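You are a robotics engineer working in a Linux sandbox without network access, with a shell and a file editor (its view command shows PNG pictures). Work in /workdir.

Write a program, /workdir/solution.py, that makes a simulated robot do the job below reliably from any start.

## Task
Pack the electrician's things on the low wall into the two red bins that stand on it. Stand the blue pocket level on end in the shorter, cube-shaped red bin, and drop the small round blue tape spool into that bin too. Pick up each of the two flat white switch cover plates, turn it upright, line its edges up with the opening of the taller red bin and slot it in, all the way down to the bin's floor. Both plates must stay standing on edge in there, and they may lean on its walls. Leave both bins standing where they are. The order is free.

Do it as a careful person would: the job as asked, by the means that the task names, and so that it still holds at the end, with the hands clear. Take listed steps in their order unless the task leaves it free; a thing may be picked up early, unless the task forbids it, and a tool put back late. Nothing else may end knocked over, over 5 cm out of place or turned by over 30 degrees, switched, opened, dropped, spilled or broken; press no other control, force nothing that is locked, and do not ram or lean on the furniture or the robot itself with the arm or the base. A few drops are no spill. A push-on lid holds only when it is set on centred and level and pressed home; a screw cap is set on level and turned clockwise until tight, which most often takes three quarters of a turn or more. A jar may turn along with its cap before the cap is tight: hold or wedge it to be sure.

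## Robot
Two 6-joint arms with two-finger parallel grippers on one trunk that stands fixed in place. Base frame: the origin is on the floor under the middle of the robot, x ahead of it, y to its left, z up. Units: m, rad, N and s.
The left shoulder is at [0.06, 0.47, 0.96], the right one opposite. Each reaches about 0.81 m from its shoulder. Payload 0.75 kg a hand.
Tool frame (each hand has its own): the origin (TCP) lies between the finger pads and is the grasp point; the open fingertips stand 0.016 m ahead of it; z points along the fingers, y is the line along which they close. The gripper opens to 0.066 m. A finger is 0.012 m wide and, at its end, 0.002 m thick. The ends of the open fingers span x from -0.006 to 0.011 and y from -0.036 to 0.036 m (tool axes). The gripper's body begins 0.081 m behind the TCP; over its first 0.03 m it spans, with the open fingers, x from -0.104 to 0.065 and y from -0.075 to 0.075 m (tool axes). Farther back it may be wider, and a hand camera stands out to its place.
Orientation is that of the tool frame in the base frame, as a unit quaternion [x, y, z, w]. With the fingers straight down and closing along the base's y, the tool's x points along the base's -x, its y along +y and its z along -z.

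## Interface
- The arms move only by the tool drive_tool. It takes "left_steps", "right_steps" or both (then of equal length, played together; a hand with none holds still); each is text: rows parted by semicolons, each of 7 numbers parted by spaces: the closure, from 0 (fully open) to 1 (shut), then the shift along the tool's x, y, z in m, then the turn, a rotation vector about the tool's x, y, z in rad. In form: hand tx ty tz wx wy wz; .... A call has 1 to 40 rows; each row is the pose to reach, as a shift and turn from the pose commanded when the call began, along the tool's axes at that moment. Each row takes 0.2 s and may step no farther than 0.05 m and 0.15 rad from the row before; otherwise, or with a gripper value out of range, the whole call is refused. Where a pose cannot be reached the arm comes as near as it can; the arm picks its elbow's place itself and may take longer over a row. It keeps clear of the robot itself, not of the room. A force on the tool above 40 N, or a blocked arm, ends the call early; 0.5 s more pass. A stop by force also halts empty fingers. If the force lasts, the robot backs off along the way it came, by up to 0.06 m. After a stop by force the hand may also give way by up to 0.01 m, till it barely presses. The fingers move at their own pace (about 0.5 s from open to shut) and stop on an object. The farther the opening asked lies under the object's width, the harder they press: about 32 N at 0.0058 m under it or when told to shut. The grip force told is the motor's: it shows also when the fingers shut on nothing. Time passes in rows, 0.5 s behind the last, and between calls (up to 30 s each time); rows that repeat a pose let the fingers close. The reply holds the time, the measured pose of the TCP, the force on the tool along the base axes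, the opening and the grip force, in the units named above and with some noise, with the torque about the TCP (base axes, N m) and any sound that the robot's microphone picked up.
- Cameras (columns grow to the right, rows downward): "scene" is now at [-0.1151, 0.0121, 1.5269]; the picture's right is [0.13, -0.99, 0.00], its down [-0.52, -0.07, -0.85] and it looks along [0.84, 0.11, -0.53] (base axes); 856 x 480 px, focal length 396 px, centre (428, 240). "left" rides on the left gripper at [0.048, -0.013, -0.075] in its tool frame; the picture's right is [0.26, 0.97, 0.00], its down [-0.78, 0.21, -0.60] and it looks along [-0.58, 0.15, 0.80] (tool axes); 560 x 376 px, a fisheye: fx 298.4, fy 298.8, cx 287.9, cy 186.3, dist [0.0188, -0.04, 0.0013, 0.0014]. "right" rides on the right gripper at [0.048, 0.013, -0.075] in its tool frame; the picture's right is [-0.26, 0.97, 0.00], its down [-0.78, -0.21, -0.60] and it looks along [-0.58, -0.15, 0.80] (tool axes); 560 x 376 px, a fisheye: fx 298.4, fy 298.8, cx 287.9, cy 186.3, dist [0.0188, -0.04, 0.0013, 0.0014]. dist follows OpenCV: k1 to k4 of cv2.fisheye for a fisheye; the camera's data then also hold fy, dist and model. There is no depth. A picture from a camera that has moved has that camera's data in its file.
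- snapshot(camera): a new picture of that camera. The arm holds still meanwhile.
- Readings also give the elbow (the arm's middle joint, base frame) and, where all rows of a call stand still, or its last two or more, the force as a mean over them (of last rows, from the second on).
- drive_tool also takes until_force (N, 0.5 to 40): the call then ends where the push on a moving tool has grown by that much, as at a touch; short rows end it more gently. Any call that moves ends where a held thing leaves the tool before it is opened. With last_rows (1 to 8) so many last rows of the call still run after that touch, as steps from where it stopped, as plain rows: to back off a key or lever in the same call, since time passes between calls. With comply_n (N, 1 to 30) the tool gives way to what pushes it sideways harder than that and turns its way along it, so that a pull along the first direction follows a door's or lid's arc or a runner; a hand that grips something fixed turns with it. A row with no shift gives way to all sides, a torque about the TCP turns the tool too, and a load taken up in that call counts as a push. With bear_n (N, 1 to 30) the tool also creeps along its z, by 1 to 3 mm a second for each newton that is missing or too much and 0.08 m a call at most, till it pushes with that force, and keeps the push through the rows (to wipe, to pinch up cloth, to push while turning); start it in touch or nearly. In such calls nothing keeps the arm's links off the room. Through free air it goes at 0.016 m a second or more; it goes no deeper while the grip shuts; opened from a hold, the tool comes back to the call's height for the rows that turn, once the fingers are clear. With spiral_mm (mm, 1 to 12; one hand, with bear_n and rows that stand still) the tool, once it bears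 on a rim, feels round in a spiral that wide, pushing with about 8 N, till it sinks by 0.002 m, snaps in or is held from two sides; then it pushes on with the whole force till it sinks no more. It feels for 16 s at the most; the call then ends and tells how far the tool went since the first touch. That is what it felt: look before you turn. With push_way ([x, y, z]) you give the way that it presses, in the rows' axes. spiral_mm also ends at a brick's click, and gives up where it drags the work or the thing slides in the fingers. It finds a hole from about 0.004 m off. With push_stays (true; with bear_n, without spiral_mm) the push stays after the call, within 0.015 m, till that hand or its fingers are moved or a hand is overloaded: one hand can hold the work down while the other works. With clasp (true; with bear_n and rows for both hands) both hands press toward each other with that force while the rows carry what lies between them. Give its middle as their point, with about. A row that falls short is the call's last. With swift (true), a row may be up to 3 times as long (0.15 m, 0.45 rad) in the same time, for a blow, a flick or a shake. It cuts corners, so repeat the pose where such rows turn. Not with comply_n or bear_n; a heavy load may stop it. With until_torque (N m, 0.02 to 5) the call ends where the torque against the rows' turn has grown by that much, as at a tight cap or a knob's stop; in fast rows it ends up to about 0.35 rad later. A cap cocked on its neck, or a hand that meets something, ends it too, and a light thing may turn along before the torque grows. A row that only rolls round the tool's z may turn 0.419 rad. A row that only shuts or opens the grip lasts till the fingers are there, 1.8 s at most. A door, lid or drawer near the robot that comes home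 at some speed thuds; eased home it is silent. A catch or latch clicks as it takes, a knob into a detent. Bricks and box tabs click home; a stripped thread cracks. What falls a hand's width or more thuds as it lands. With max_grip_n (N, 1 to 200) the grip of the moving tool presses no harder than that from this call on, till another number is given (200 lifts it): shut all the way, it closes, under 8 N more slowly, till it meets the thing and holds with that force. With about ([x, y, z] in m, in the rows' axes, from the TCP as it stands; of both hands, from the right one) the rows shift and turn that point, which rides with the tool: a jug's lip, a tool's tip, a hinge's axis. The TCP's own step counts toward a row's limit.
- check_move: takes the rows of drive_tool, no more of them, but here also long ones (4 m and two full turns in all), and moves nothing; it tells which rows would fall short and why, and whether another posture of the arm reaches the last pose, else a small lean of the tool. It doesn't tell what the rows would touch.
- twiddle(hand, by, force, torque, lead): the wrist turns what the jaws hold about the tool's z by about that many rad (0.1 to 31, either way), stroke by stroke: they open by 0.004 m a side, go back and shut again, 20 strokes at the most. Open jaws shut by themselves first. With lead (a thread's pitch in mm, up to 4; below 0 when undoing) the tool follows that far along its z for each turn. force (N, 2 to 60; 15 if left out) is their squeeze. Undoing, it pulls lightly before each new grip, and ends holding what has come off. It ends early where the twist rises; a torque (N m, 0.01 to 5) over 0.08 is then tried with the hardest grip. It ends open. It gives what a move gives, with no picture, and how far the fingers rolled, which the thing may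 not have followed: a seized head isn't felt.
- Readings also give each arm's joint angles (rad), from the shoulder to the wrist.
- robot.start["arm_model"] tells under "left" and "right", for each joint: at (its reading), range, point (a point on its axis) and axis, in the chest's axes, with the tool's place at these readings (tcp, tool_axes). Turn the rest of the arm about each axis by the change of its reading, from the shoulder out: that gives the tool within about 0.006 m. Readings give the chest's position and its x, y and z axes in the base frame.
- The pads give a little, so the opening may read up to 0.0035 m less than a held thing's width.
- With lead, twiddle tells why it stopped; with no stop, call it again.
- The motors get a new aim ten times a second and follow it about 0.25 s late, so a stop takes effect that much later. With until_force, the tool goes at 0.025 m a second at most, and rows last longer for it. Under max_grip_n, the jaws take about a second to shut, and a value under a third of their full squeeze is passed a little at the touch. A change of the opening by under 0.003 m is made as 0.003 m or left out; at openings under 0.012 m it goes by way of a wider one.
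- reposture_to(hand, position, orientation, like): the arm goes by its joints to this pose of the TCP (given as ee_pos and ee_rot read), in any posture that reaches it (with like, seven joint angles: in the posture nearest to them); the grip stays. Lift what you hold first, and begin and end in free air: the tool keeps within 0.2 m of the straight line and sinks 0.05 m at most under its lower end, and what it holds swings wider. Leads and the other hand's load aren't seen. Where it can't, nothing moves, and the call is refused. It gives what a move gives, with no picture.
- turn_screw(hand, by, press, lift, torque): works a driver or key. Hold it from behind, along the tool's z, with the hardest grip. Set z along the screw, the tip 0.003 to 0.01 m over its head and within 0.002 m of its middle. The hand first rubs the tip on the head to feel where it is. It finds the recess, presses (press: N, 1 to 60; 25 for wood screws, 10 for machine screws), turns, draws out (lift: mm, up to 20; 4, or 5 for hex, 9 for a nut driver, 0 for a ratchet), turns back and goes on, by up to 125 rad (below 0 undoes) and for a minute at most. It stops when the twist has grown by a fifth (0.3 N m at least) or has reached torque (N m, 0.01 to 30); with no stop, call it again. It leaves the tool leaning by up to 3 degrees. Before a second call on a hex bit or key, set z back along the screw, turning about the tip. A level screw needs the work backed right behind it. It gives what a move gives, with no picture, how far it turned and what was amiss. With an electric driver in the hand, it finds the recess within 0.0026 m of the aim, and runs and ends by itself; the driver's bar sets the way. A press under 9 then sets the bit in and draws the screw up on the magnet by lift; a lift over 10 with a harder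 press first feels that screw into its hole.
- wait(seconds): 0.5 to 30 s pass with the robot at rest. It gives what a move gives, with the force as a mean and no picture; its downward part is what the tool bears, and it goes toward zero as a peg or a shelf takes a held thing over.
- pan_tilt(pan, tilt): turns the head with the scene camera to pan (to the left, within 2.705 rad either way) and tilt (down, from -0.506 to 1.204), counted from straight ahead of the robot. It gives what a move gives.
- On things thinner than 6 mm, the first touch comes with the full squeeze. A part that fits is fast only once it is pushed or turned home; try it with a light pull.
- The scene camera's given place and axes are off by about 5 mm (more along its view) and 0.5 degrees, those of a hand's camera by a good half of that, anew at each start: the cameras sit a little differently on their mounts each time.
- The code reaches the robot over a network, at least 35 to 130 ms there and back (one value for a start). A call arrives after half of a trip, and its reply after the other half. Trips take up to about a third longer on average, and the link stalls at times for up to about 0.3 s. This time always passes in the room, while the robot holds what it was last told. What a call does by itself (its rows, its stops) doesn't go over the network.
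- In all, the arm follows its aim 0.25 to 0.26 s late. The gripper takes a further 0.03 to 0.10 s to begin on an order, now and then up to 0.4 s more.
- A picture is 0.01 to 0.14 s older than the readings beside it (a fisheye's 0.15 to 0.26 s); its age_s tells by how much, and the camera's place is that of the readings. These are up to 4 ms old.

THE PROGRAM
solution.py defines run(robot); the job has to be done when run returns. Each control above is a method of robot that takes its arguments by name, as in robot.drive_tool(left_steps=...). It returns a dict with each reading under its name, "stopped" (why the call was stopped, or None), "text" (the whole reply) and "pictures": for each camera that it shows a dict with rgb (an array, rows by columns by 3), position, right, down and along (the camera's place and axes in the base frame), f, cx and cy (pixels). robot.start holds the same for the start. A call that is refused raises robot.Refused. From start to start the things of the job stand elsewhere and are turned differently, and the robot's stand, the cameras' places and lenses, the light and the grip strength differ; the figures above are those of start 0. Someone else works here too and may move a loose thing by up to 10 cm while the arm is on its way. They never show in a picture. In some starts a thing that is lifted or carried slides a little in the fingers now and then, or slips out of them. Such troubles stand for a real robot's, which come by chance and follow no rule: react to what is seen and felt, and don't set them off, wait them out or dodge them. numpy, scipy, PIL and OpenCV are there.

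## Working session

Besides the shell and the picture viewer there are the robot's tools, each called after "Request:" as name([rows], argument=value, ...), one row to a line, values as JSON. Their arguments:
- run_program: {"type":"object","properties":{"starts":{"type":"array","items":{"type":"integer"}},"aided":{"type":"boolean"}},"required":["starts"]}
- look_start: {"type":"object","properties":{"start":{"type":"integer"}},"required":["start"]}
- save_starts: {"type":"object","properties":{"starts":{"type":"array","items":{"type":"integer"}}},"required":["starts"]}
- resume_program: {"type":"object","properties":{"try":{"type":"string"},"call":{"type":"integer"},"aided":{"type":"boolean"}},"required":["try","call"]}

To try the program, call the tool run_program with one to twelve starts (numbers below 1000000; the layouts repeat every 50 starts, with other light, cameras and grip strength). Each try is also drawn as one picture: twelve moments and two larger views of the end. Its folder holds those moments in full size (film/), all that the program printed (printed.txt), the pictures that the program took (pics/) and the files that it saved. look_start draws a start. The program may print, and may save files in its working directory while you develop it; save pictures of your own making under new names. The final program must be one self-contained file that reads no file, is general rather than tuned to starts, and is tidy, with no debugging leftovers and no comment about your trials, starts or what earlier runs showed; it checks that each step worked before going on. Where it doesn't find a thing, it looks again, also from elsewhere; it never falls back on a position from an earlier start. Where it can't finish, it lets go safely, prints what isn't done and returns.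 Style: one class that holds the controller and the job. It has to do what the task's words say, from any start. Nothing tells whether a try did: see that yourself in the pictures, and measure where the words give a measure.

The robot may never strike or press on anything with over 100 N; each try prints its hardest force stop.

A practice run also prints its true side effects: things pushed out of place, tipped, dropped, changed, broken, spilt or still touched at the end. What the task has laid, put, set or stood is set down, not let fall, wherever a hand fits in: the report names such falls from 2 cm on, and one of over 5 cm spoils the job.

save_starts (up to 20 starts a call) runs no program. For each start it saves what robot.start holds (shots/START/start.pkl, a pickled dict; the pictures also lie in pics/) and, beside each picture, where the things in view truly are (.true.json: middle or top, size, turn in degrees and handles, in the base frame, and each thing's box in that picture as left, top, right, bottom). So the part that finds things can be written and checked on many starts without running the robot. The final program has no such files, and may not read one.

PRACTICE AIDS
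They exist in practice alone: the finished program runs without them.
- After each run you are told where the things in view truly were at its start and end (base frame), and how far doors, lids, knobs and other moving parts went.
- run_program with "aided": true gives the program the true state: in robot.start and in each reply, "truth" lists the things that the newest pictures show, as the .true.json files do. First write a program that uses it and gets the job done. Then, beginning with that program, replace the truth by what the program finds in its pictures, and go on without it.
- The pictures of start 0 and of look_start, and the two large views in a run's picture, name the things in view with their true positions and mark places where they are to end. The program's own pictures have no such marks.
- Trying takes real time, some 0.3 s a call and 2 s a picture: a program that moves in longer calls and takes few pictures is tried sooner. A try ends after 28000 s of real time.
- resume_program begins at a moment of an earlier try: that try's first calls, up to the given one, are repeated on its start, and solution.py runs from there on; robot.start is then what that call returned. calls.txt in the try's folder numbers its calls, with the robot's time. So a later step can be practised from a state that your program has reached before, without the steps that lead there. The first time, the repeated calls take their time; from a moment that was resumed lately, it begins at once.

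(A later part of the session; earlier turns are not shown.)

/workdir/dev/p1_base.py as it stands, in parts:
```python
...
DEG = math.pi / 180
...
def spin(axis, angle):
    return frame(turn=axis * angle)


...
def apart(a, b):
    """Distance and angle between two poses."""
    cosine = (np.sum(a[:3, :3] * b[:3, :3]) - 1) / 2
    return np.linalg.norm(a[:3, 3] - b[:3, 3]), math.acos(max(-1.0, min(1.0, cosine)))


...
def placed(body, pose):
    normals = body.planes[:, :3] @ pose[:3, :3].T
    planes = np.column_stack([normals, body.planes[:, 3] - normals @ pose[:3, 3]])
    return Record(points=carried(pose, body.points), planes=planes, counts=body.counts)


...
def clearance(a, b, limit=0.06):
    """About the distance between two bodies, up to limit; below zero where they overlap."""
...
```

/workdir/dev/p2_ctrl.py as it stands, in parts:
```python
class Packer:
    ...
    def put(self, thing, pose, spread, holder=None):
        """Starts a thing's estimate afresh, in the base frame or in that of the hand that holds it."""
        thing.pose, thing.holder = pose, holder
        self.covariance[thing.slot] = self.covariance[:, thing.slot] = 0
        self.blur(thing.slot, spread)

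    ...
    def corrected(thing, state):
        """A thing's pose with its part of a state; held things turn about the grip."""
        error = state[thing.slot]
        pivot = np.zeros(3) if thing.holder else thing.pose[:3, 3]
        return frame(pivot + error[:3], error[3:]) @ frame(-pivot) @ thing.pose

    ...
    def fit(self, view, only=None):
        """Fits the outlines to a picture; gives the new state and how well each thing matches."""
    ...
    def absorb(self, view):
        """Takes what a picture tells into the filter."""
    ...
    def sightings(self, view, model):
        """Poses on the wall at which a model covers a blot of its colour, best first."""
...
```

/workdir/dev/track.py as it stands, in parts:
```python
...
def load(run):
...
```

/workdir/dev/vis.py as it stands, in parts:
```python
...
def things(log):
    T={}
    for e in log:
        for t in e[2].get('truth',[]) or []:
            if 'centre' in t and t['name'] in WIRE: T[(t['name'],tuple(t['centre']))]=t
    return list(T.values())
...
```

```bash
cd /workdir; cat dev/p2_ctrl.py
```

```text
class Packer:
    """The controller and the job."""

    MOUNT = {"scene": slice(0, 6), "left": slice(6, 12), "right": slice(12, 18)}
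    JOINTS = {"left": slice(18, 24), "right": slice(24, 30)}
    NAMES = ("wall", "tall bin", "cube bin", "level", "spool", "first plate", "second plate")

    def __init__(self, robot):
        self.robot = robot
        self.reading = robot.start
        self.arms = {hand: self.read_arm(hand) for hand in HANDS}
        self.things = {name: Record(name=name, model=MODELS.get("plate" if "plate" in name else name),
                                    slot=slice(30 + 6 * k, 36 + 6 * k), pose=None, holder=None,
                                    packed=False, match=0.0, shown=0)
                       for k, name in enumerate(self.NAMES)}
        self.wall, self.tall, self.cube, self.level, self.spool, *self.plates = self.things.values()
        spread = [0.005] * 3 + [0.6 * DEG] * 3 + ([0.003] * 3 + [0.35 * DEG] * 3) * 2
        spread += [angle * DEG for angle in (1, 1, 1.3, 3, 2.5, 3)] * 2 + [0] * 6 * len(self.things)
        self.state = np.zeros(len(spread))
        self.covariance = np.diag(np.square(spread))
        self.gains = {}
        self.clutter = []

    # ------------------------------------------------------------ the arms' geometry

    def read_arm(self, hand):
        model = self.robot.start["arm_model"][hand]
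        shoulder, elbow, wrist = (np.array(model["point"][k]) for k in (1, 3, 5))
        upper, fore = elbow - shoulder, wrist - elbow
        limits = np.delete(np.array(model["range"]), 2, 0)
        return Record(shoulder=shoulder + np.round(self.reading["chest position"], 3),
                      upper=np.linalg.norm(upper), fore=np.linalg.norm(fore),
                      palm=np.linalg.norm(model["tcp"] - wrist),
                      crook=model["at"][3] - math.acos(unit(upper) @ unit(fore)),
                      sense=model["axis"][0][2], low=limits[:, 0] + 0.06, high=limits[:, 1] - 0.06,
                      aim=None, goal=self.joints(hand), ways=np.zeros(6), trim=np.zeros(6),
                      gap=FULL_GAP, calibrated_at=self.joints(hand))

    def joints(self, hand):
        return np.delete(self.reading[f"{hand}_joint angles"], 2)

    def links(self, hand, q):
        """Poses of the upper arm, the forearm and the tool."""
        arm = self.arms[hand]
        upper = frame(arm.shoulder, Z * arm.sense * q[0]) @ spin(Y, q[1] + arm.crook)
        fore = upper @ frame(Z * arm.upper, Y * (q[2] - arm.crook))
        wrist = fore @ frame(Z * arm.fore, Z * arm.sense * q[3]) @ spin(Y, q[4])
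        return upper, fore, wrist @ frame(Z * arm.palm, Z * arm.sense * q[5])

    def tool_at(self, hand, q, state=None):
        """Where the tool truly is when the joints read q."""
        return self.links(hand, q + (self.state if state is None else state)[self.JOINTS[hand]])[2]

    def tool(self, hand):
        return self.tool_at(hand, self.joints(hand))

    def postures(self, hand, pose):
        """The joint readings that put the tool at a pose."""
        arm = self.arms[hand]
        wrist = pose[:3, 3] - pose[:3, 2] * arm.palm - arm.shoulder
        cosine = (wrist @ wrist - arm.upper ** 2 - arm.fore ** 2) / (2 * arm.upper * arm.fore)
        if not -0.99 < cosine < math.cos(0.2):
            return []
        bend, heading = math.acos(cosine), heading_of(wrist)
        lean = (math.atan2(math.hypot(wrist[0], wrist[1]), wrist[2])
                - math.atan2(arm.fore * math.sin(bend), arm.upper + arm.fore * cosine))
        rest = (spin(Z, heading) @ spin(Y, lean + bend))[:3, :3].T @ pose[:3, :3]
        found = []
        for flip in (1, -1):
            q = np.array([arm.sense * heading, lean - arm.crook, bend + arm.crook,
                          arm.sense * math.atan2(flip * rest[1, 2], flip * rest[0, 2]),
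                          flip * math.acos(max(-1.0, min(1.0, rest[2, 2]))),
                          arm.sense * math.atan2(flip * rest[2, 1], -flip * rest[2, 0])])
            q -= self.state[self.JOINTS[hand]]
            if np.all(q > arm.low) and np.all(q < arm.high):
                found.append(q)
        return found

    def posture(self, hand, pose, near):
        return min(self.postures(hand, pose), key=lambda q: np.abs(q - near).sum(), default=None)

    def trace(self, hand, poses, start):
        """Joint readings along a path from a posture, or None if the arm can't follow it."""
        path = [start]
        for pose in poses:
            q = self.posture(hand, pose, path[-1])
            if q is None or np.abs(q - path[-1]).max() > 0.7:
                return None
            path.append(q)
        return path[1:]

    def entries(self, hand, poses):
        """The postures at a path's first pose from which the arm can follow all of it."""
        if not all(self.postures(hand, pose) for pose in poses):
            return []
        path = subdivided(poses, 0.025, 0.2)
        return [q for q in self.postures(hand, poses[0]) if self.trace(hand, path, q)]

    def strain(self, hand, q):
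        """A cost for postures that are twisted, stretched or near the wrist's dead point."""
        arm = self.arms[hand]
        return (0.0004 * abs(q[3]) + 0.0001 * abs(q[5]) + 0.01 * max(0, 0.3 - abs(q[4]))
                + 0.01 * max(0, 0.25 - min(np.min(q - arm.low), np.min(arm.high - q))))

    # ------------------------------------------------------------ what stands in the way

    def place(self, thing):
        return self.tool(thing.holder) @ thing.pose if thing.holder else thing.pose

    def held(self, hand):
        return next((thing for thing in self.things.values() if thing.holder == hand), None)

    def obstacles(self, *but, wall=True):
        bodies = [placed(thing.model.body, thing.pose) for thing in self.things.values()
                  if thing.pose is not None and not thing.holder and thing is not self.wall
                  and not any(thing is other for other in but)]
        if wall:
            bodies.append(placed(WALL, self.wall.pose))
        return joined(bodies + self.clutter)

    def room(self, hand, poses, gap, obstacles, limit=0.03):
        """The least clearance of a hand over some poses."""
        model = hand_model(hand, round(gap * 1000))
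        return min(clearance(placed(model, pose), obstacles, limit) for pose in poses)

    # ------------------------------------------------------------ moving

    def lag(self, hand, q, ways):
        """How far the joints come to rest beyond their aim, by weight and by friction."""
        upper, fore, tool = self.links(hand, q)
        out = unit(np.cross(upper[:3, 1], Z))
        wrist = tool[:3, 3] - tool[:3, 2] * self.arms[hand].palm
        elbow_out, wrist_out, tool_out = ((point - upper[:3, 3]) @ out for point in (fore[:3, 3], wrist, tool[:3, 3]))
        at_shoulder = 0.010 * elbow_out + 0.022 * wrist_out + 0.018 * tool_out + 0.005
        at_elbow = 0.008 * (wrist_out + tool_out - 2 * elbow_out)
        sag = np.array([0, at_shoulder, at_elbow, 0, 0.02 * (tool_out - wrist_out), 0])
        return sag - ways * np.array([0.002, 0.68 * at_shoulder, 0.005, 0.003, 0.004, 0.005])

    def aim_for(self, hand, q):
        """The joint aims that bring the arm from its last goal to q."""
        arm = self.arms[hand]
        arm.ways = np.where(np.abs(q - arm.goal) > 0.001, np.sign(q - arm.goal), arm.ways)
        arm.goal = q
        return q + arm.trim - self.lag(hand, q, arm.ways)

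    def order(self, control, **arguments):
        reply = getattr(self.robot, control)(**arguments)
        if "left_ee_pos" in reply:
            self.reading = reply
        return reply

    def drive(self, hand, aims, **options):
        """Sends tool poses as rows, with the opening last asked for."""
        arm = self.arms[hand]
        aims = subdivided([arm.aim] + aims, 0.045, 0.14)[1:]
        for k in range(0, len(aims), 40):
            steps = [inverse(arm.aim) @ aim for aim in aims[k:k + 40]]
            rows = [[1 - arm.gap / FULL_GAP, *step[:3, 3], *turn_of(step)] for step in steps]
            text = "; ".join(" ".join(f"{value:.5f}" for value in row) for row in rows)
            reply = self.order("drive_tool", **{f"{hand}_steps": text}, **options)
            arm.aim = arm.aim @ steps[-1]
            if reply["stopped"]:
                self.lose_aim(hand)
                raise Setback(f"the {hand} arm was stopped: {reply['stopped']}")

    def lose_aim(self, hand):
        """After a stop the arm aims at about where it is."""
        arm = self.arms[hand]
        arm.goal, arm.ways, arm.trim = self.joints(hand), np.zeros(6), np.zeros(6)
        arm.aim = self.links(hand, arm.goal - self.lag(hand, arm.goal, arm.ways))[2]

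    def follow(self, hand, poses, speed=0.08):
        """Moves the tool along straight lines through the poses."""
        arm = self.arms[hand]
        path = subdivided([self.tool_at(hand, arm.goal)] + poses, speed * 0.2, speed * 1.2)[1:]
        postures = self.trace(hand, path, arm.goal)
        if postures is None:
            raise Setback(f"a path is out of the {hand} arm's reach")
        aims = [self.links(hand, self.aim_for(hand, q))[2] for q in postures]
        self.drive(hand, aims + aims[-1:])

    def settle(self, hand, tolerance=0.002):
        """Corrects the aim till the readings are at the goal."""
        arm = self.arms[hand]
        for _ in range(3):
            q = self.joints(hand)
            distance, angle = apart(self.tool_at(hand, q), self.tool_at(hand, arm.goal))
            if distance < tolerance and angle < 8 * tolerance:
                return
            short = np.where(np.abs(arm.goal - q) > 0.002, arm.goal - q, 0)
            onward = short * arm.ways >= 0
            arm.trim = np.clip(arm.trim + np.where(onward, 0.8, 0.4) * short, -0.02, 0.02)
            arm.ways = np.where(onward | (np.abs(short) < 0.004), arm.ways, -arm.ways)
            self.drive(hand, [self.links(hand, self.aim_for(hand, arm.goal))[2]] * 2)

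    def set_gap(self, hand, gap):
        arm = self.arms[hand]
        arm.gap = gap
        self.drive(hand, [arm.aim] * 3)

    def swing(self, hand, q):
        """Moves by the joints, in stretches short enough to stay on the planned path."""
        arm = self.arms[hand]
        start = arm.goal
        count = max(1, math.ceil(np.max(np.abs(q - start) * [1, 1, 1, 0.7, 1, 0.4]) / 0.9))
        arm.trim = np.zeros(6)
        for k in range(1, count + 1):
            aim = self.aim_for(hand, start + (q - start) * k / count)
            pose = self.links(hand, aim)[2]
            try:
                reply = self.order("reposture_to", hand=hand, position=pose[:3, 3].tolist(),
                                   orientation=Rotation.from_matrix(pose[:3, :3]).as_quat().tolist(),
                                   like=np.insert(aim, 2, 0).tolist())
            except self.robot.Refused as refusal:
                self.lose_aim(hand)
                raise Setback(f"the {hand} arm refused a move: {refusal}") from None
            arm.aim = pose
            if reply["stopped"]:
                self.lose_aim(hand)
                raise Setback(f"the {hand} arm was stopped: {reply['stopped']}")

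    def route(self, hand, start, goal):
        """Postures from start to goal between which the hand and its load stay clear."""
        obstacles, load = self.obstacles(), self.held(hand)
        model = hand_model(hand, round(max(self.arms[hand].gap, self.reading[f"{hand}_finger_gap"]) * 1000))
        if load:
            model = joined([model, placed(load.model.body, load.pose)])

        def room_at(q):
            return clearance(placed(model, self.tool_at(hand, q)), obstacles, 0.04)

        def detours(q):
            shifts = ((0, 0.05), (0, 0.1), (0, 0.16), (0.06, 0.03), (0.06, 0.1), (0.13, 0.06), (0.2, 0.15))
            moved = [(back, up, self.posture(hand, frame((-back, 0, up)) @ self.tool_at(hand, q), q))
                     for back, up in shifts]
            return [(0.02 * up + 0.04 * back, via) for back, up, via in moved if via is not None]

        @lru_cache(maxsize=None)
        def stretch(a, b):
            a, b = np.array(a), np.array(b)
            count = math.ceil(np.abs(b - a) @ [0.6, 0.6, 0.5, 0.2, 0.3, 0.12] / 0.04) + 2
            return min(room_at(q) for q in np.linspace(a, b, count))

        def rate(vias):
            stops = [tuple(q) for q in (start, *vias, goal)]
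            return Record(stops=[*vias, goal], clearance=min(map(stretch, stops, stops[1:])))

        first, middle, last = detours(start), detours((start + goal) / 2), detours(goal)
        candidates = [(0, [])] + [(cost, [via]) for cost, via in first + middle + last]
        candidates += [(a + b, [one, two]) for (a, one), (b, two) in itertools.product(first, last)]
        enough = min(0.035, room_at(start), room_at(goal))
        best = best_of(candidates, rate, enough)
        if best.clearance < min(0.012, enough - 0.004):
            raise Setback(f"no clear way for the {hand} arm")
        return best.stops

    def travel(self, hand, q):
        for stop in self.route(hand, self.arms[hand].goal, q):
            self.swing(hand, stop)

    def parking(self, hand):
        y = self.arms[hand].shoulder[1]
        return self.postures(hand, frame((0.27, y + math.copysign(0.08, y), 1.16)) @ pointing(0, 0))[0]

    # ------------------------------------------------------------ the filter

    def put(self, thing, pose, spread, holder=None):
        """Starts a thing's estimate afresh, in the base frame or in that of the hand that holds it."""
        thing.pose, thing.holder = pose, holder
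        self.covariance[thing.slot] = self.covariance[:, thing.slot] = 0
        self.blur(thing.slot, spread)

    def blur(self, slot, spread):
        self.covariance[slot, slot] += np.diag(np.square(spread))

    def doubt(self, thing, shift, turn):
        """Allows that a thing on the wall has slid and turned."""
        self.blur(thing.slot, [shift, shift, 0, 0, 0, turn])

    @staticmethod
    def corrected(thing, state):
        """A thing's pose with its part of a state; held things turn about the grip."""
        error = state[thing.slot]
        pivot = np.zeros(3) if thing.holder else thing.pose[:3, 3]
        return frame(pivot + error[:3], error[3:]) @ frame(-pivot) @ thing.pose

    def poses_in(self, view, state):
        """The camera's pose and the things' poses that a state stands for."""
        tools = {hand: self.tool_at(hand, view.joints[hand], state) for hand in HANDS}
        mount = state[self.MOUNT[view.camera]]
        camera = tools.get(view.camera, np.eye(4)) @ view.mount @ frame(mount[:3], mount[3:])
        return [camera] + [tools.get(thing.holder, np.eye(4)) @ self.corrected(thing, state)
                           for thing in self.things.values() if thing.pose is not None]

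    def take(self, camera):
        """A new picture, in colours set by the wall's wood, with the robot's own parts masked."""
        picture = self.order("snapshot", camera=camera)["pictures"][camera]
        told = frame(picture["position"])
        told[:3, :3] = Rotation.from_matrix(np.array([picture[k] for k in ("right", "down", "along")]).T).as_matrix()
        joints = {hand: self.joints(hand) for hand in HANDS}
        lens = Record(focal=np.array([picture["f"], picture.get("fy", picture["f"])]),
                      centre=np.array([picture["cx"], picture["cy"]]) - 0.5, dist=picture.get("dist"))
        mount = told if camera == "scene" else inverse(self.links(camera, joints[camera])[2]) @ told
        view = Record(camera=camera, lens=lens, mount=mount, joints=joints, image=picture["rgb"].astype(np.float32))
        pose = self.poses_in(view, self.state)[0]
        height, width = view.image.shape[:2]
        grid = np.dstack(np.meshgrid(np.arange(1.5, width, 4), np.arange(1.5, height, 4)))
        rays = rays_of(lens, pose, grid.reshape(-1, 2))
        covered = np.zeros(len(rays), bool)
        for hand in HANDS:
            upper, fore, tool = self.links(hand, joints[hand] + self.state[self.JOINTS[hand]])
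            parts = [placed(fingers_model(round(self.reading[f"{hand}_finger_gap"] * 1000)), tool)]
            if hand != camera:
                parts += [placed(palm_model(hand), tool), placed(LINK, fore), placed(LINK, upper)]
            covered |= np.isfinite(first_hit(joined(parts), pose[:3, 3], rays, 0.003 if hand == camera else 0.005))
        if lens.dist is not None:
            covered |= rays @ pose[:3, 2] < math.cos(1.0)
        view.free = cv2.resize(1 - covered.reshape(grid.shape[:2]).astype(np.float32), (width, height))
        if self.wall.pose is not None:
            self.balance(view, pose)
        return view

    def balance(self, view, camera):
        along = camera[1, 3] * (view.camera != "scene") + np.linspace(-0.35, 0.35, 100)
        spots = carried(self.wall.pose, np.array([[x, y, 0] for x in (0.035, 0.06, 0.085) for y in along]))
        pixels = project(view.lens, camera, spots)[None]
        rgb = sampled(view.image, pixels)[sampled(view.free, pixels) > 0.99] + 1
        wood = rgb[(rgb[:, 0] > 1.25 * rgb[:, 2]) & (rgb[:, 0] < 1.45 * rgb[:, 1]) & (rgb[:, 1] > 25)]
        if len(wood) > 40 and camera[2, 3] > WALL_TOP + 0.08:
            self.gains[view.camera] = WOOD / np.median(wood, axis=0)
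        view.image *= np.asarray(self.gains.get(view.camera, 1), np.float32)

    def outline(self, view, camera, thing, pose, others):
        """The points of a thing's outline that the picture should show, with pixels and normals."""
        eye = camera[:3, 3]
        if thing is self.wall:
            edge = inverse(pose) @ [*eye, 1]
            along = edge[1] + np.tan(np.linspace(-1.2, 1.2, 80)) * math.hypot(edge[0], edge[2])
            points = carried(pose, np.outer(along[(np.abs(along) < 0.7) & (edge[0] < -0.012) & (edge[2] > 0)], Y))
            ways, inward = np.tile(Y, (len(points), 1)), X + Z
        else:
            parts = [silhouette(eye, carried(pose, skin), view.lens.focal[0]) for skin in thing.model.skins]
            if len(parts) == 2:
                for k, (points, ways) in enumerate(list(parts)):
                    alone = np.isinf(first_hit(placed(thing.model.hulls[1 - k], pose), eye, unit(points - eye), 0.0004))
                    parts[k] = points[alone], ways[alone]
            points, ways = (np.vstack(part) for part in zip(*parts))
            inward = pose[:3, 3] - points
        pixels = project(view.lens, camera, points)
        normals = unit(project(view.lens, camera, points + ways * 1e-4) - pixels)[:, ::-1] * [1, -1]
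        normals *= -np.sign(np.sum(normals * (project(view.lens, camera, points + inward * 1e-3) - pixels), 1))[:, None]
        shown = (points - eye) @ camera[:3, 2] > 0.02
        if shown.any():
            shown &= sampled(view.free, pixels[:, None] + normals[:, None] * [[-3], [3]]).min(1) > 0.99
            for body in others:
                hit = first_hit(body, eye, unit(points - eye), 0.001)
                shown &= hit > np.linalg.norm(points - eye, axis=1) - 0.004
        return points[shown], pixels[shown], normals[shown]

    def fit(self, view, only=None):
        """Fits the outlines to a picture; gives the new state and how well each thing matches."""
        known = [thing for thing in self.things.values() if thing.pose is not None]
        values, vectors = np.linalg.eigh(self.covariance)
        root = (vectors * np.sqrt(np.maximum(values, 0)))[:, values > 1e-12]
        before = np.array(self.poses_in(view, self.state))
        steps = [np.array(self.poses_in(view, self.state + 1e-3 * way)) @ np.linalg.inv(before) for way in root.T]
        twists = np.array([np.column_stack([s[:, :3, 3], s[:, [2, 0, 1], [1, 2, 0]]]) for s in steps]).T * 1e3
        amounts, dropped = np.zeros(root.shape[1]), set()
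        for stage, widest in enumerate((45, 30, 20, 12, 7, 4, 3, 3)):
            camera, *poses = self.poses_in(view, self.state + root @ amounts)
            bodies = [None if thing is self.wall else placed(thing.model.body, pose) for thing, pose in zip(known, poses)]
            slopes, misses, weights, noises, reaches, report = [], [], [], [], [], {}
            for k, (thing, pose) in enumerate(zip(known, poses)):
                if only and not any(thing is other for other in only):
                    continue
                others = [body for j, body in enumerate(bodies) if j != k and body
                          and (thing is self.wall or apart(pose, poses[j])[0] < 0.4)]
                points, pixels, normals = self.outline(view, camera, thing, pose, others)
                report[thing.name] = Record(match=0.0, shown=len(points), pixels=pixels, found=pixels[:0])
                if len(points) < 4:
                    continue
                pull = np.column_stack([np.sum((project(view.lens, camera, points + 1e-5 * axis) - pixels) * normals, 1)
                                        for axis in (X, Y, Z)]) * 1e5
                slope = np.hstack([pull, np.cross(points, pull)]) @ (twists[:, k + 1] - twists[:, 0])
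                reach = round(np.clip(2.5 * np.linalg.norm(slope, axis=1).max() + 2, 3, widest))
                miss, plain = find_edges(view, pixels, normals, thing.model.colour if thing.model else "wall", reach)
                noise = np.hypot(0.45, 0.0005 * np.linalg.norm(pull, axis=1))
                good = plain > 0.3
                report[thing.name].match = np.mean(good * np.exp(-0.5 * (miss / (1.5 * noise)) ** 2))
                report[thing.name].found = (pixels + normals * miss[:, None])[good]
                if stage == 6 and report[thing.name].match < 0.3:
                    dropped.add(thing.name)
                if thing.name not in dropped:
                    slopes.append(slope[good])
                    misses.append(miss[good] + slope[good] @ amounts)
                    weights.append(plain[good] * min(0.35, 16 / len(points)))
                    noises.append(noise[good])
                    reaches.append(np.full(good.sum(), reach))
            information = np.eye(len(amounts))
            if not slopes:
                amounts = 0 * amounts
                break
            slope, miss, weight, noise, reach = map(np.concatenate, (slopes, misses, weights, noises, reaches))
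            for narrowing in (2, 4, 6, 8):
                scale = np.maximum(reach / narrowing, noise)
                trust = weight / scale ** 2 / (1 + ((miss - slope @ amounts) / (2 * scale)) ** 2) ** 2
                information = np.eye(len(amounts)) + slope.T @ (slope * trust[:, None])
                amounts = np.linalg.solve(information, slope.T @ (trust * miss))
        return Record(state=self.state + root @ amounts, covariance=root @ np.linalg.solve(information, root.T),
                      report=report, surprise=amounts @ amounts)

    def absorb(self, view):
        """Takes what a picture tells into the filter."""
        for hand, arm in self.arms.items():
            moved = min(1.0, np.abs(view.joints[hand] - arm.calibrated_at).max())
            self.blur(self.JOINTS[hand], np.array([0.05, 0.08, 0.1, 0.2, 0.2, 0.2]) * DEG * math.sqrt(moved))
            arm.calibrated_at = view.joints[hand]
        result = self.fit(view)
        self.state, self.covariance = result.state, result.covariance
        for name, seen in result.report.items():
            thing = self.things[name]
            thing.pose, thing.match, thing.shown = self.corrected(thing, self.state), seen.match, seen.shown
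            self.state[thing.slot] = 0
            if thing is not self.wall and not thing.holder:
                self.doubt(thing, 0.0003, 0.2 * DEG)
        return view

    def look(self, camera):
        return self.absorb(self.take(camera))

    def choose(self, view, thing, poses, spread):
        """Starts a thing afresh at whichever of some poses the picture bears out best."""
        scores = []
        for pose in poses:
            self.put(thing, pose, spread, thing.holder)
            result = self.fit(view, [thing])
            seen = result.report[thing.name]
            scores.append(seen.match * seen.shown / (seen.shown + 10) - 0.002 * result.surprise)
        self.put(thing, poses[int(np.argmax(scores))], spread, thing.holder)
        return max(scores)

    # ------------------------------------------------------------ finding things

    def find_wall(self, view):
        """The wall's near edge, where its white face meets its darker top."""
        camera = self.poses_in(view, self.state)[0]
        xs, ys = np.arange(0.35, 0.8, 0.002), np.linspace(-0.4, 0.4, 81)
        spots = np.array([[x, y, WALL_TOP] for x in xs for y in ys])
        bright = np.median(sampled(view.image, project(view.lens, camera, spots).reshape(len(xs), -1, 2)).sum(-1), 1)
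        edge = xs[np.argmin(gaussian_filter1d(bright, 1.5, order=1))]
        self.put(self.wall, frame((edge, 0, WALL_TOP)), [0.008, 0, 0, 0, 0, 0])
        self.balance(view, camera)

    def sightings(self, view, model):
        """Poses on the wall at which a model covers a blot of its colour, best first."""
        camera = self.poses_in(view, self.state)[0]
        likely = likeness(model.colour, view.image)
        if model.colour == "pale":
            likely *= ramp(view.image.sum(-1), 330, 420)
        middle, height = self.wall.pose[0, 3] + WALL_WIDTH / 2, WALL_TOP + model.size[2] / 2
        yaws = [0] if model is MODELS["spool"] else np.arange(0, 90 if model is MODELS["cube bin"] else 180, 10) * DEG
        found = []
        for y, yaw in itertools.product(np.arange(-0.75, 0.76, 0.05), yaws):
            pose = frame((middle, y, height), Z * yaw)
            outline = project(view.lens, camera, carried(pose, np.vstack(model.skins)))
            scores, shifts = blot_match(likely, outline, 22)
            if scores.max() < 0.4:
                continue
            rays = rays_of(view.lens, camera, project(view.lens, camera, pose[None, :3, 3]) + shifts)
            spots = camera[:3, 3] + rays * (height - camera[2, 3]) / rays[:, 2:]
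            scores[(np.abs(spots[:, 0] - middle) > WALL_WIDTH / 2) | (np.abs(spots[:, 1] - y) > 0.028)] = 0
            k = np.argmax(scores)
            score = scores[k]
            if model.colour == "pale":
                slot = carried(frame(spots[k], Z * yaw), np.outer([-0.007, 0, 0.007], X))
                score += 0.15 * (1 - sampled(likely, project(view.lens, camera, slot)[None]).mean()) - 0.1
            if score > 0.4:
                found.append((score, frame(spots[k], Z * yaw)))
        return sorted(found, key=lambda pair: -pair[0])

    def find(self, view, wanted):
        """Finds things anew in a picture from the head; gives those that aren't there."""
        for thing in wanted:
            thing.pose = thing.holder = None
        sightings = {id(thing.model): self.sightings(view, thing.model) for thing in wanted}
        offers = [(score, pose, thing) for thing in wanted for score, pose in sightings[id(thing.model)]]
        spread, tries = [0.007, 0.005, 0, 0, 0, 5 * DEG], {thing.name: [] for thing in wanted}
        for _, pose, thing in sorted(offers, key=lambda offer: -offer[0]):
            if thing.pose is not None or len(tries[thing.name]) >= 4:
                continue
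            body = placed(thing.model.body, pose)
            if any(apart(pose, tried)[0] < 0.015 for tried in tries[thing.name]) or any(
                    apart(pose, other.pose)[0] < 0.035 + 0.035 * (other.model.colour == thing.model.colour == "pale")
                    or other.model.colour == thing.model.colour == "blue"
                    and clearance(body, placed(other.model.body, other.pose)) < -0.004
                    for other in self.things.values() if other.model and other.pose is not None and not other.holder):
                continue
            tries[thing.name].append(pose)
            turns = (0, 90 * DEG) if thing is self.tall else (0,)
            if self.choose(view, thing, [pose @ spin(Z, turn) for turn in turns], spread) < 0.35:
                thing.pose = None
        self.absorb(view)
        return [thing for thing in wanted if thing.pose is None]
```

```bash
cd /workdir; cat dev/devtools.py dev/t7.py dev/e3.py dev/sheet.py; cat start0/pics/000_scene.true.json 2>/dev/null | head -50; ls shots/0 shots/0/pics
```

```text
# ======== development harness ========
import pickle, time, traceback
def overlay(P,view,report,S=1.5):
    im=np.clip(view.image*(1.25 if view.camera=='scene' else 1),0,255).astype(np.uint8)
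    im[view.free<.99]=im[view.free<.99]*np.array([.8,.8,.8])+np.array([0,0,40])
    if view.camera=='scene': S=S*1.5
    im=cv2.resize(im,None,fx=S,fy=S,interpolation=cv2.INTER_CUBIC)
    for n,r in report.items():
        for u in r.pixels: cv2.circle(im,tuple(int(v) for v in np.round(((u+.5)*S-.5))),1,(0,255,0),-1)
        for u in r.found: cv2.circle(im,tuple(int(v) for v in np.round(((u+.5)*S-.5))),0,(255,0,255),-1)
    if view.camera=='scene': im=im[int(im.shape[0]*.15):int(im.shape[0]*.65),int(im.shape[1]*.15):int(im.shape[1]*.85)]
    return np.ascontiguousarray(im[...,::-1])
TRUE_NAME={'tall bin':'tall parts bin','cube bin':'parts bin','level':'pocket level','spool':'thread tape spool','first plate':'switch cover plate','second plate':'switch cover plate'}
def compare(P,truth):
    out=[]
    for n,t in P.things.items():
        if n=='wall' or t.pose is None: continue
        T=P.place(t); c=[k for k in truth if k['name']==TRUE_NAME[n] and 'centre' in k]
        if not c: continue
        k=min(c,key=lambda k:np.linalg.norm(k['centre']-T[:3,3])); d=(T[:3,3]-k['centre'])*1e3
        if np.linalg.norm(d)>100 and 'plate' in n and len(c)<2: continue
        yaw=0 if n=='spool' else math.degrees(wrapped(heading_of(T[:3,0])-k['yaw']*DEG,math.pi/2 if n=='cube bin' else math.pi))
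        out.append((n,d,yaw,k,t))
    return out
import json,sys
exec(open('p1_base.py').read()+open('p2_ctrl.py').read()+open('devtools.py').read())
class Fake:
    def __init__(s,st): s.start=st
    def snapshot(s,camera): return {'pictures':{camera:s.start['pictures'][camera]}}
for s in map(int,sys.argv[1:]):
    st=pickle.load(open(f'../shots/{s}/start.pkl','rb')); t0=time.time()
    P=Packer(Fake(st)); v=P.take('scene'); P.find_wall(v); miss=P.find(v,list(P.things.values())[1:])
    truth=json.load(open(f'../shots/{s}/pics/000_scene.true.json'))['things']
    print(s,'%.1fs edge %.4f'%(time.time()-t0,P.wall.pose[0,3]),'miss',[t.name for t in miss],' '.join('%s %.0f,%.0f,%.0f° %.2f;'%(n[:4],d[0],d[1],y,t.match) for n,d,y,k,t in compare(P,truth)))
    cv2.imwrite(f'/tmp/s{s}.png',overlay(P,v,P.fit(v).report,1))
def run(robot):
    b=Bot(robot); D=math.radians
    b.repost('right',[.28,-.55,1.15],tool(0,0)); b.repost('left',[.28,.55,1.15],tool(0,0))
    b.call('pan_tilt',pan=0.0,tilt=.95)
    c=b.snap('scene')['pictures']['scene']; v=np.array(c['along']); p=np.array(c['position'])+v*.33+[0,.07,.012]
    for roll in (0,90):
        z=np.array([0,1.,0]); x=v if roll==0 else np.cross(z,v); R=np.array([x,np.cross(z,x),z]).T
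        u,_,w=np.linalg.svd(R); R=u@w
        b.repost('right',p,R); b.line('right',p,grip=0,hold=2); b.snap('scene'); b.line('right',p,grip=1,hold=3); b.snap('scene'); b.snap('right')
    b.line('right',p,grip=0,hold=3)
    b.call('pan_tilt',pan=0.0,tilt=.75)
    def go(h,p,R):
        if b.repost(h,p,R): b.call('wait',seconds=.5); b.snap(h)
    b.repost('right',[.35,-.3,1.15],tool(D(30),D(40)))
    go('right',[.43,-.17,1.0],tool(D(15),D(65)))
    go('right',[.44,-.18,1.03],tool(D(15),D(60)))
    b.repost('right',[.28,-.55,1.15],tool(0,0))
    go('left',[.45,.42,.97],tool(0,D(65)))
    go('left',[.46,.42,1.0],tool(0,D(55)))
    go('left',[.55,.42,1.05],tool(0,0))
    b.repost('left',[.28,.55,1.15],tool(0,0))
    b.save()
import sys,glob,os
from PIL import Image, ImageDraw
def sheet(files,cols=3,scale=1.0,out='/tmp/a.png'):
    ims=[Image.open(f).convert('RGB') for f in files]
    w=int(max(i.width for i in ims)*scale); h=int(max(i.height for i in ims)*scale)
    W=Image.new('RGB',(w*cols,h*((len(ims)+cols-1)//cols)))
    for k,(i,f) in enumerate(zip(ims,files)):
        i=i.resize((int(i.width*scale),int(i.height*scale)),Image.LANCZOS); ImageDraw.Draw(i).text((3,3),os.path.basename(f),fill=(255,255,0))
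        W.paste(i,(w*(k%cols),h*(k//cols)))
    W.save(out)
if __name__=='__main__':
    sheet(sys.argv[3:],int(sys.argv[1]),float(sys.argv[2]))
shots/0:
pics
start.pkl

shots/0/pics:
000_left.json
000_left.png
000_left.true.json
000_right.json
000_right.png
000_right.true.json
000_scene.json
000_scene.png
000_scene.true.json
```

View /workdir/start0/pics/000_scene.png

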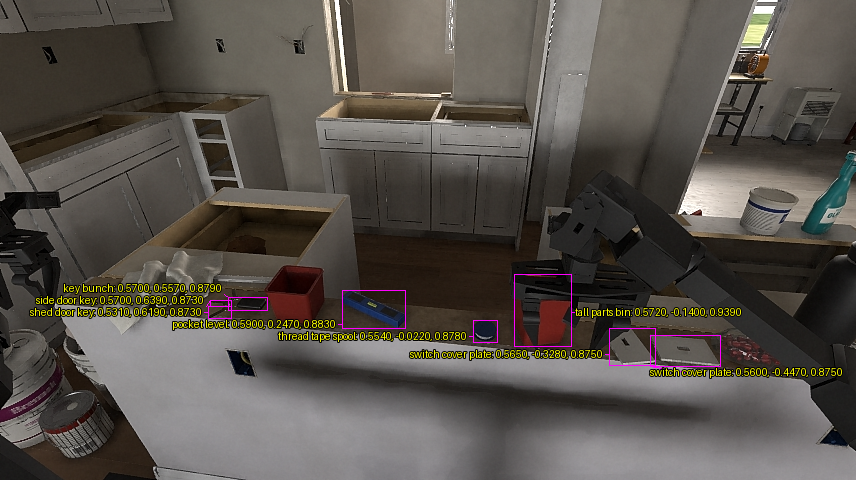

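```bash
cd /workdir; python3 - <<'E'
import json,glob
t=json.load(open('shots/0/pics/000_scene.true.json'))
for k in t: 
    if k!='things': print(k,t[k])
for k in t['things']: print(k)
import collections
rows=[]
for s in range(30):
    T={}
    for c in ('scene','left','right'):
        for k in json.load(open(f'shots/{s}/pics/000_{c}.true.json'))['things']:
            if 'centre' in k: T[(k['name'],round(k['centre'][1],2))]=k
    print(s,' | '.join('%s %.3f %.3f %d'%(n[0][:9],k['centre'][0],k['centre'][1],k.get('yaw',0)) for n,k in sorted(T.items(),key=lambda kv:-kv[0][1]) if any(w in n[0] for w in ('bin','plate','level','spool'))))
E
```

```text
time_s 0.0
{'name': 'pocket level', 'centre': [0.59, 0.247, 0.883], 'size': [0.17, 0.032, 0.022], 'yaw': 66.0, 'tilt': 0, 'foot_top_z': [0.872, 0.894], 'box': [342, 290, 405, 328]}
{'name': 'thread tape spool', 'centre': [0.554, -0.022, 0.878], 'size': [0.052, 0.052, 0.013], 'yaw': -22.0, 'tilt': 0, 'foot_top_z': [0.872, 0.885], 'box': [473, 320, 497, 342]}
{'name': 'switch cover plate', 'centre': [0.565, -0.328, 0.875], 'size': [0.114, 0.07, 0.006], 'yaw': 14.0, 'tilt': 0, 'foot_top_z': [0.872, 0.877], 'box': [609, 328, 655, 365]}
{'name': 'switch cover plate', 'centre': [0.56, -0.447, 0.875], 'size': [0.114, 0.07, 0.006], 'yaw': -90.0, 'tilt': 0, 'foot_top_z': [0.872, 0.877], 'box': [650, 335, 720, 366]}
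{'name': 'tall parts bin', 'centre': [0.572, -0.14, 0.939], 'size': [0.098, 0.088, 0.135], 'yaw': 105.0, 'tilt': 0, 'foot_top_z': [0.872, 1.007], 'box': [514, 274, 571, 346]}
{'name': 'shed door key', 'centre': [0.531, 0.619, 0.873], 'moves': 'turns', 'axis': [0.0, 0.0, 1.0], 'pivot': [0.558, 0.601, 0.873], 'now': -0.0, 'shut_open': [-22.0, 22.0], 'box': [208, 306, 231, 318]}
{'name': 'side door key', 'centre': [0.57, 0.639, 0.873], 'moves': 'turns', 'axis': [0.0, 0.0, 1.0], 'pivot': [0.57, 0.607, 0.873], 'now': 0.0, 'shut_open': [-22.0, 22.0], 'box': [210, 300, 231, 306]}
{'name': 'key bunch', 'centre': [0.57, 0.557, 0.879], 'size': [0.085, 0.032, 0.014], 'yaw': -90.0, 'tilt': 0, 'foot_top_z': [0.872, 0.886], 'box': [228, 297, 267, 310]}
0 pocket le 0.590 0.247 66 | thread ta 0.554 -0.022 -22 | tall part 0.572 -0.140 105 | switch co 0.565 -0.328 14 | switch co 0.560 -0.447 -90
1 pocket le 0.556 0.208 -121 | thread ta 0.590 -0.067 108 | tall part 0.573 -0.187 114 | switch co 0.557 -0.317 -178 | switch co 0.560 -0.447 -90
2 parts bin 0.570 0.420 -90 | pocket le 0.589 0.236 -106 | thread ta 0.569 0.048 177 | tall part 0.561 -0.180 -25 | switch co 0.550 -0.330 -90 | switch co 0.560 -0.447 -90
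3 parts bin 0.568 0.413 9 | pocket le 0.576 0.231 65 | thread ta 0.541 0.019 45 | tall part 0.556 -0.091 22 | switch co 0.591 -0.273 -80 | switch co 0.560 -0.416 -144
4 pocket le 0.590 0.138 106 | thread ta 0.598 -0.091 -3 | tall part 0.570 -0.250 -90 | switch co 0.550 -0.380 -90 | switch co 0.560 -0.497 -90
5 pocket le 0.570 0.271 -87 | thread ta 0.562 0.087 61 | tall part 0.571 -0.123 -64 | switch co 0.576 -0.325 169 | switch co 0.560 -0.447 -90
6 pocket le 0.580 0.259 -92 | thread ta 0.552 0.081 -26 | switch co 0.562 -0.302 -1 | switch co 0.560 -0.447 -90
7 pocket le 0.557 0.135 55 | thread ta 0.547 -0.023 6 | tall part 0.552 -0.171 -82 | switch co 0.550 -0.330 -90 | switch co 0.560 -0.447 -90
8 parts bin 0.558 0.443 -87 | pocket le 0.575 0.280 72 | thread ta 0.599 0.097 -99 | tall part 0.561 -0.069 -19 | switch co 0.568 -0.215 48 | switch co 0.560 -0.397 -90
9 pocket le 0.589 0.232 -78 | thread ta 0.545 -0.028 140 | tall part 0.572 -0.144 -19 | switch co 0.559 -0.284 -126 | switch co 0.568 -0.424 -19
10 pocket le 0.586 0.260 -78 | thread ta 0.550 0.095 -77 | tall part 0.579 -0.154 -94 | switch co 0.559 -0.317 148 | switch co 0.560 -0.447 -90
11 pocket le 0.575 0.204 60 | thread ta 0.577 0.033 3 | tall part 0.580 -0.070 -102 | switch co 0.550 -0.330 -90 | switch co 0.560 -0.447 -90
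12 pocket le 0.573 0.269 -59 | thread ta 0.583 0.106 -150 | tall part 0.569 -0.069 -57 | switch co 0.550 -0.330 -90 | switch co 0.560 -0.447 -90
13 parts bin 0.570 0.420 -90 | pocket le 0.582 0.254 78 | thread ta 0.561 0.002 -40 | tall part 0.575 -0.171 158 | switch co 0.550 -0.330 -90 | switch co 0.560 -0.447 -90
14 parts bin 0.574 0.444 -93 | pocket le 0.590 0.243 -108 | thread ta 0.567 0.096 119 | tall part 0.569 -0.055 121 | switch co 0.563 -0.204 -134 | switch co 0.560 -0.447 -90
15 pocket le 0.572 0.197 -88 | thread ta 0.596 0.027 -145 | tall part 0.589 -0.130 -90 | switch co 0.557 -0.323 -2 | switch co 0.560 -0.447 -90
16 pocket le 0.562 0.230 -130 | thread ta 0.594 -0.019 -150 | tall part 0.569 -0.126 19 | switch co 0.557 -0.326 -179 | switch co 0.560 -0.447 -90
17 pocket le 0.576 0.192 -130 | thread ta 0.546 -0.070 -155 | tall part 0.586 -0.189 179 | switch co 0.557 -0.310 179 | switch co 0.560 -0.447 -90
18 pocket le 0.545 0.228 -75 | thread ta 0.540 0.078 -79 | tall part 0.559 -0.105 168 | switch co 0.569 -0.315 -172 | switch co 0.560 -0.447 -90
19 pocket le 0.529 0.223 87 | thread ta 0.535 -0.034 -168 | tall part 0.559 -0.169 156 | switch co 0.550 -0.330 -90 | switch co 0.560 -0.447 -90
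20 pocket le 0.556 0.284 -93 | thread ta 0.567 0.056 -144 | tall part 0.563 -0.102 -78 | switch co 0.545 -0.298 90 | switch co 0.560 -0.447 -90
21 parts bin 0.570 0.420 -90 | pocket le 0.566 0.233 93 | thread ta 0.539 0.053 -75 | tall part 0.563 -0.175 -137 | switch co 0.550 -0.330 -90 | switch co 0.560 -0.447 -90
22 pocket le 0.555 0.202 58 | thread ta 0.574 0.037 -86 | tall part 0.566 -0.138 109 | switch co 0.555 -0.291 -100 | switch co 0.560 -0.447 -90
23 pocket le 0.575 0.262 106 | thread ta 0.560 -0.038 -164 | tall part 0.554 -0.196 78 | switch co 0.550 -0.330 -90 | switch co 0.560 -0.447 -90
24 pocket le 0.588 0.228 -96 | thread ta 0.592 0.050 126 | tall part 0.562 -0.181 -149 | switch co 0.558 -0.317 157 | switch co 0.560 -0.447 -90
25 pocket le 0.560 0.247 -82 | thread ta 0.539 0.116 -95 | tall part 0.573 -0.192 -145 | switch co 0.550 -0.330 -90 | switch co 0.560 -0.447 -90
26 parts bin 0.558 0.366 -162 | pocket le 0.567 0.225 -36 | thread ta 0.548 0.081 180 | tall part 0.577 -0.085 152 | switch co 0.574 -0.280 95 | switch co 0.560 -0.447 -90
27 pocket le 0.535 0.306 -83 | thread ta 0.599 0.137 -150 | tall part 0.579 -0.007 -128 | switch co 0.550 -0.230 -90 | switch co 0.560 -0.347 -90
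28 pocket le 0.568 0.386 -141 | thread ta 0.583 0.144 174 | tall part 0.586 0.027 -80 | switch co 0.578 -0.133 -156 | switch co 0.571 -0.344 172
29 pocket le 0.568 0.273 -133 | thread ta 0.581 0.120 -47 | tall part 0.564 -0.014 134 | switch co 0.550 -0.280 -90 | switch co 0.560 -0.397 -90
```

```bash
cd /workdir/dev; python3 - <<'E'
s=open('p2_ctrl.py').read()
a=s.index('    def choose(self, view, thing, poses, spread):'); b=s.index('    # ------------------------------------------------------------ finding things')
s=s[:a]+'''    def trial(self, view, thing, pose, spread):
        """Starts a thing afresh at a pose; gives how well the picture bears that out, and the pose fitted."""
        self.put(thing, pose, spread, thing.holder)
        result = self.fit(view, [thing])
        seen = result.report[thing.name]
        return seen.match * seen.shown / (seen.shown + 10) - 0.002 * result.surprise, self.corrected(thing, result.state)

    def choose(self, view, thing, poses, spread):
        """Starts a thing afresh at whichever of some poses the picture bears out best."""
        score, pose = max((self.trial(view, thing, pose, spread) for pose in poses), key=lambda pair: pair[0])
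        self.put(thing, pose, spread, thing.holder)
        return score

'''+s[b:]
a=s.index('    def find(self, view, wanted):')
s=s[:a]+'''    def offers(self, view, thing, spread):
        """A thing's likeliest places in a picture, each with a score."""
        tried, found = [], []
        for score, pose in self.sightings(view, thing.model):
            if len(tried) < 5 and all(apart(pose, other)[0] > 0.025 for other in tried):
                tried.append(pose)
                for turn in (0, 90 * DEG) if thing is self.tall else (0,):
                    match, fitted = self.trial(view, thing, pose @ spin(Z, turn), spread)
                    if match > 0.35:
                        found.append((match + score, fitted))
        thing.pose = None
        return found

    def taken(self, thing, pose):
        """Whether a place belongs to another thing that looks like this one."""
        body = placed(thing.model.body, pose)
        return any(apart(pose, other.pose)[0] < {"red": 0.08, "pale": 0.06, "blue": 0.03}[thing.model.colour]
                   or thing.model.colour == "blue" and clearance(body, placed(other.model.body, other.pose)) < -0.004
                   for other in self.things.values()
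                   if other.model and other.model.colour == thing.model.colour and other.pose is not None
                   and not other.holder)

    def find(self, view, wanted):
        """Finds things anew in a picture from the head; gives those that aren't there."""
        spread = [0.007, 0.005, 0, 0, 0, 5 * DEG]
        for thing in wanted:
            thing.pose = thing.holder = None
        for colour in ("red", "blue", "pale"):
            group = [thing for thing in wanted if thing.model.colour == colour]
            kinds = {id(thing.model): thing for thing in group}
            offers = {kind: self.offers(view, thing, spread) for kind, thing in kinds.items()}
            ranked = [(*offer, thing) for thing in group for offer in offers[id(thing.model)]]
            for _, pose, thing in sorted(ranked, key=lambda offer: -offer[0]):
                if thing.pose is None and not self.taken(thing, pose):
                    self.put(thing, pose, spread)
        self.absorb(view)
        return [thing for thing in wanted if thing.pose is None]
'''
open('p2_ctrl.py','w').write(s)
E
python3 t7.py 0 2 3 8 13 14 18 26 28
```

```text
0 2.2s edge 0.5081 miss ['tall bin'] leve -2,-6,-0° 0.73; spoo -2,-7,0° 0.65; firs -4,-9,-0° 0.98; seco -25,-13,-0° 0.52;
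2 2.0s edge 0.5078 miss ['tall bin', 'second plate'] cube -4,0,0° 0.93; leve -3,2,-0° 0.78; spoo -2,2,0° 0.66; firs 1,2,-1° 0.88;
3 2.3s edge 0.5127 miss [] tall 0,6,2° 0.88; cube 1,7,1° 0.72; leve 3,7,0° 0.72; spoo 3,7,0° 0.66; firs 1,7,-0° 0.85; seco 1,6,0° 0.83;
8 2.2s edge 0.5117 miss [] tall 2,1,5° 0.64; cube -2,3,1° 0.72; leve 2,3,-0° 0.77; spoo 4,1,0° 0.65; firs 0,-7,0° 0.95; seco 0,-3,1° 0.85;
13 2.3s edge 0.5159 miss ['second plate'] tall 1,11,-85° 0.84; cube 5,3,-1° 0.93; leve 6,4,0° 0.76; spoo 7,2,0° 0.65; firs 10,1,0° 0.87;
14 2.0s edge 0.5189 miss [] tall 0,12,-17° 0.61; cube 8,13,-0° 0.95; leve 9,10,-0° 0.73; spoo 10,9,0° 0.63; firs 6,5,-1° 0.96; seco 8,8,-0° 0.79;
18 1.9s edge 0.5125 miss ['level', 'second plate'] tall -4,-11,-87° 0.95; spoo 3,-7,0° 0.65; firs 0,-10,0° 0.93;
26 1.7s edge 0.5234 miss ['second plate'] tall 12,-4,2° 0.87; cube 10,-1,5° 0.73; leve 13,-4,0° 0.81; spoo 14,-5,0° 0.61; firs 11,-7,0° 0.98;
28 1.8s edge 0.4923 miss ['cube bin'] tall -19,1,-3° 0.73; leve -19,0,2° 0.84; spoo -19,0,0° 0.56; firs -21,2,-0° 0.87; seco -23,5,0° 0.72;
```

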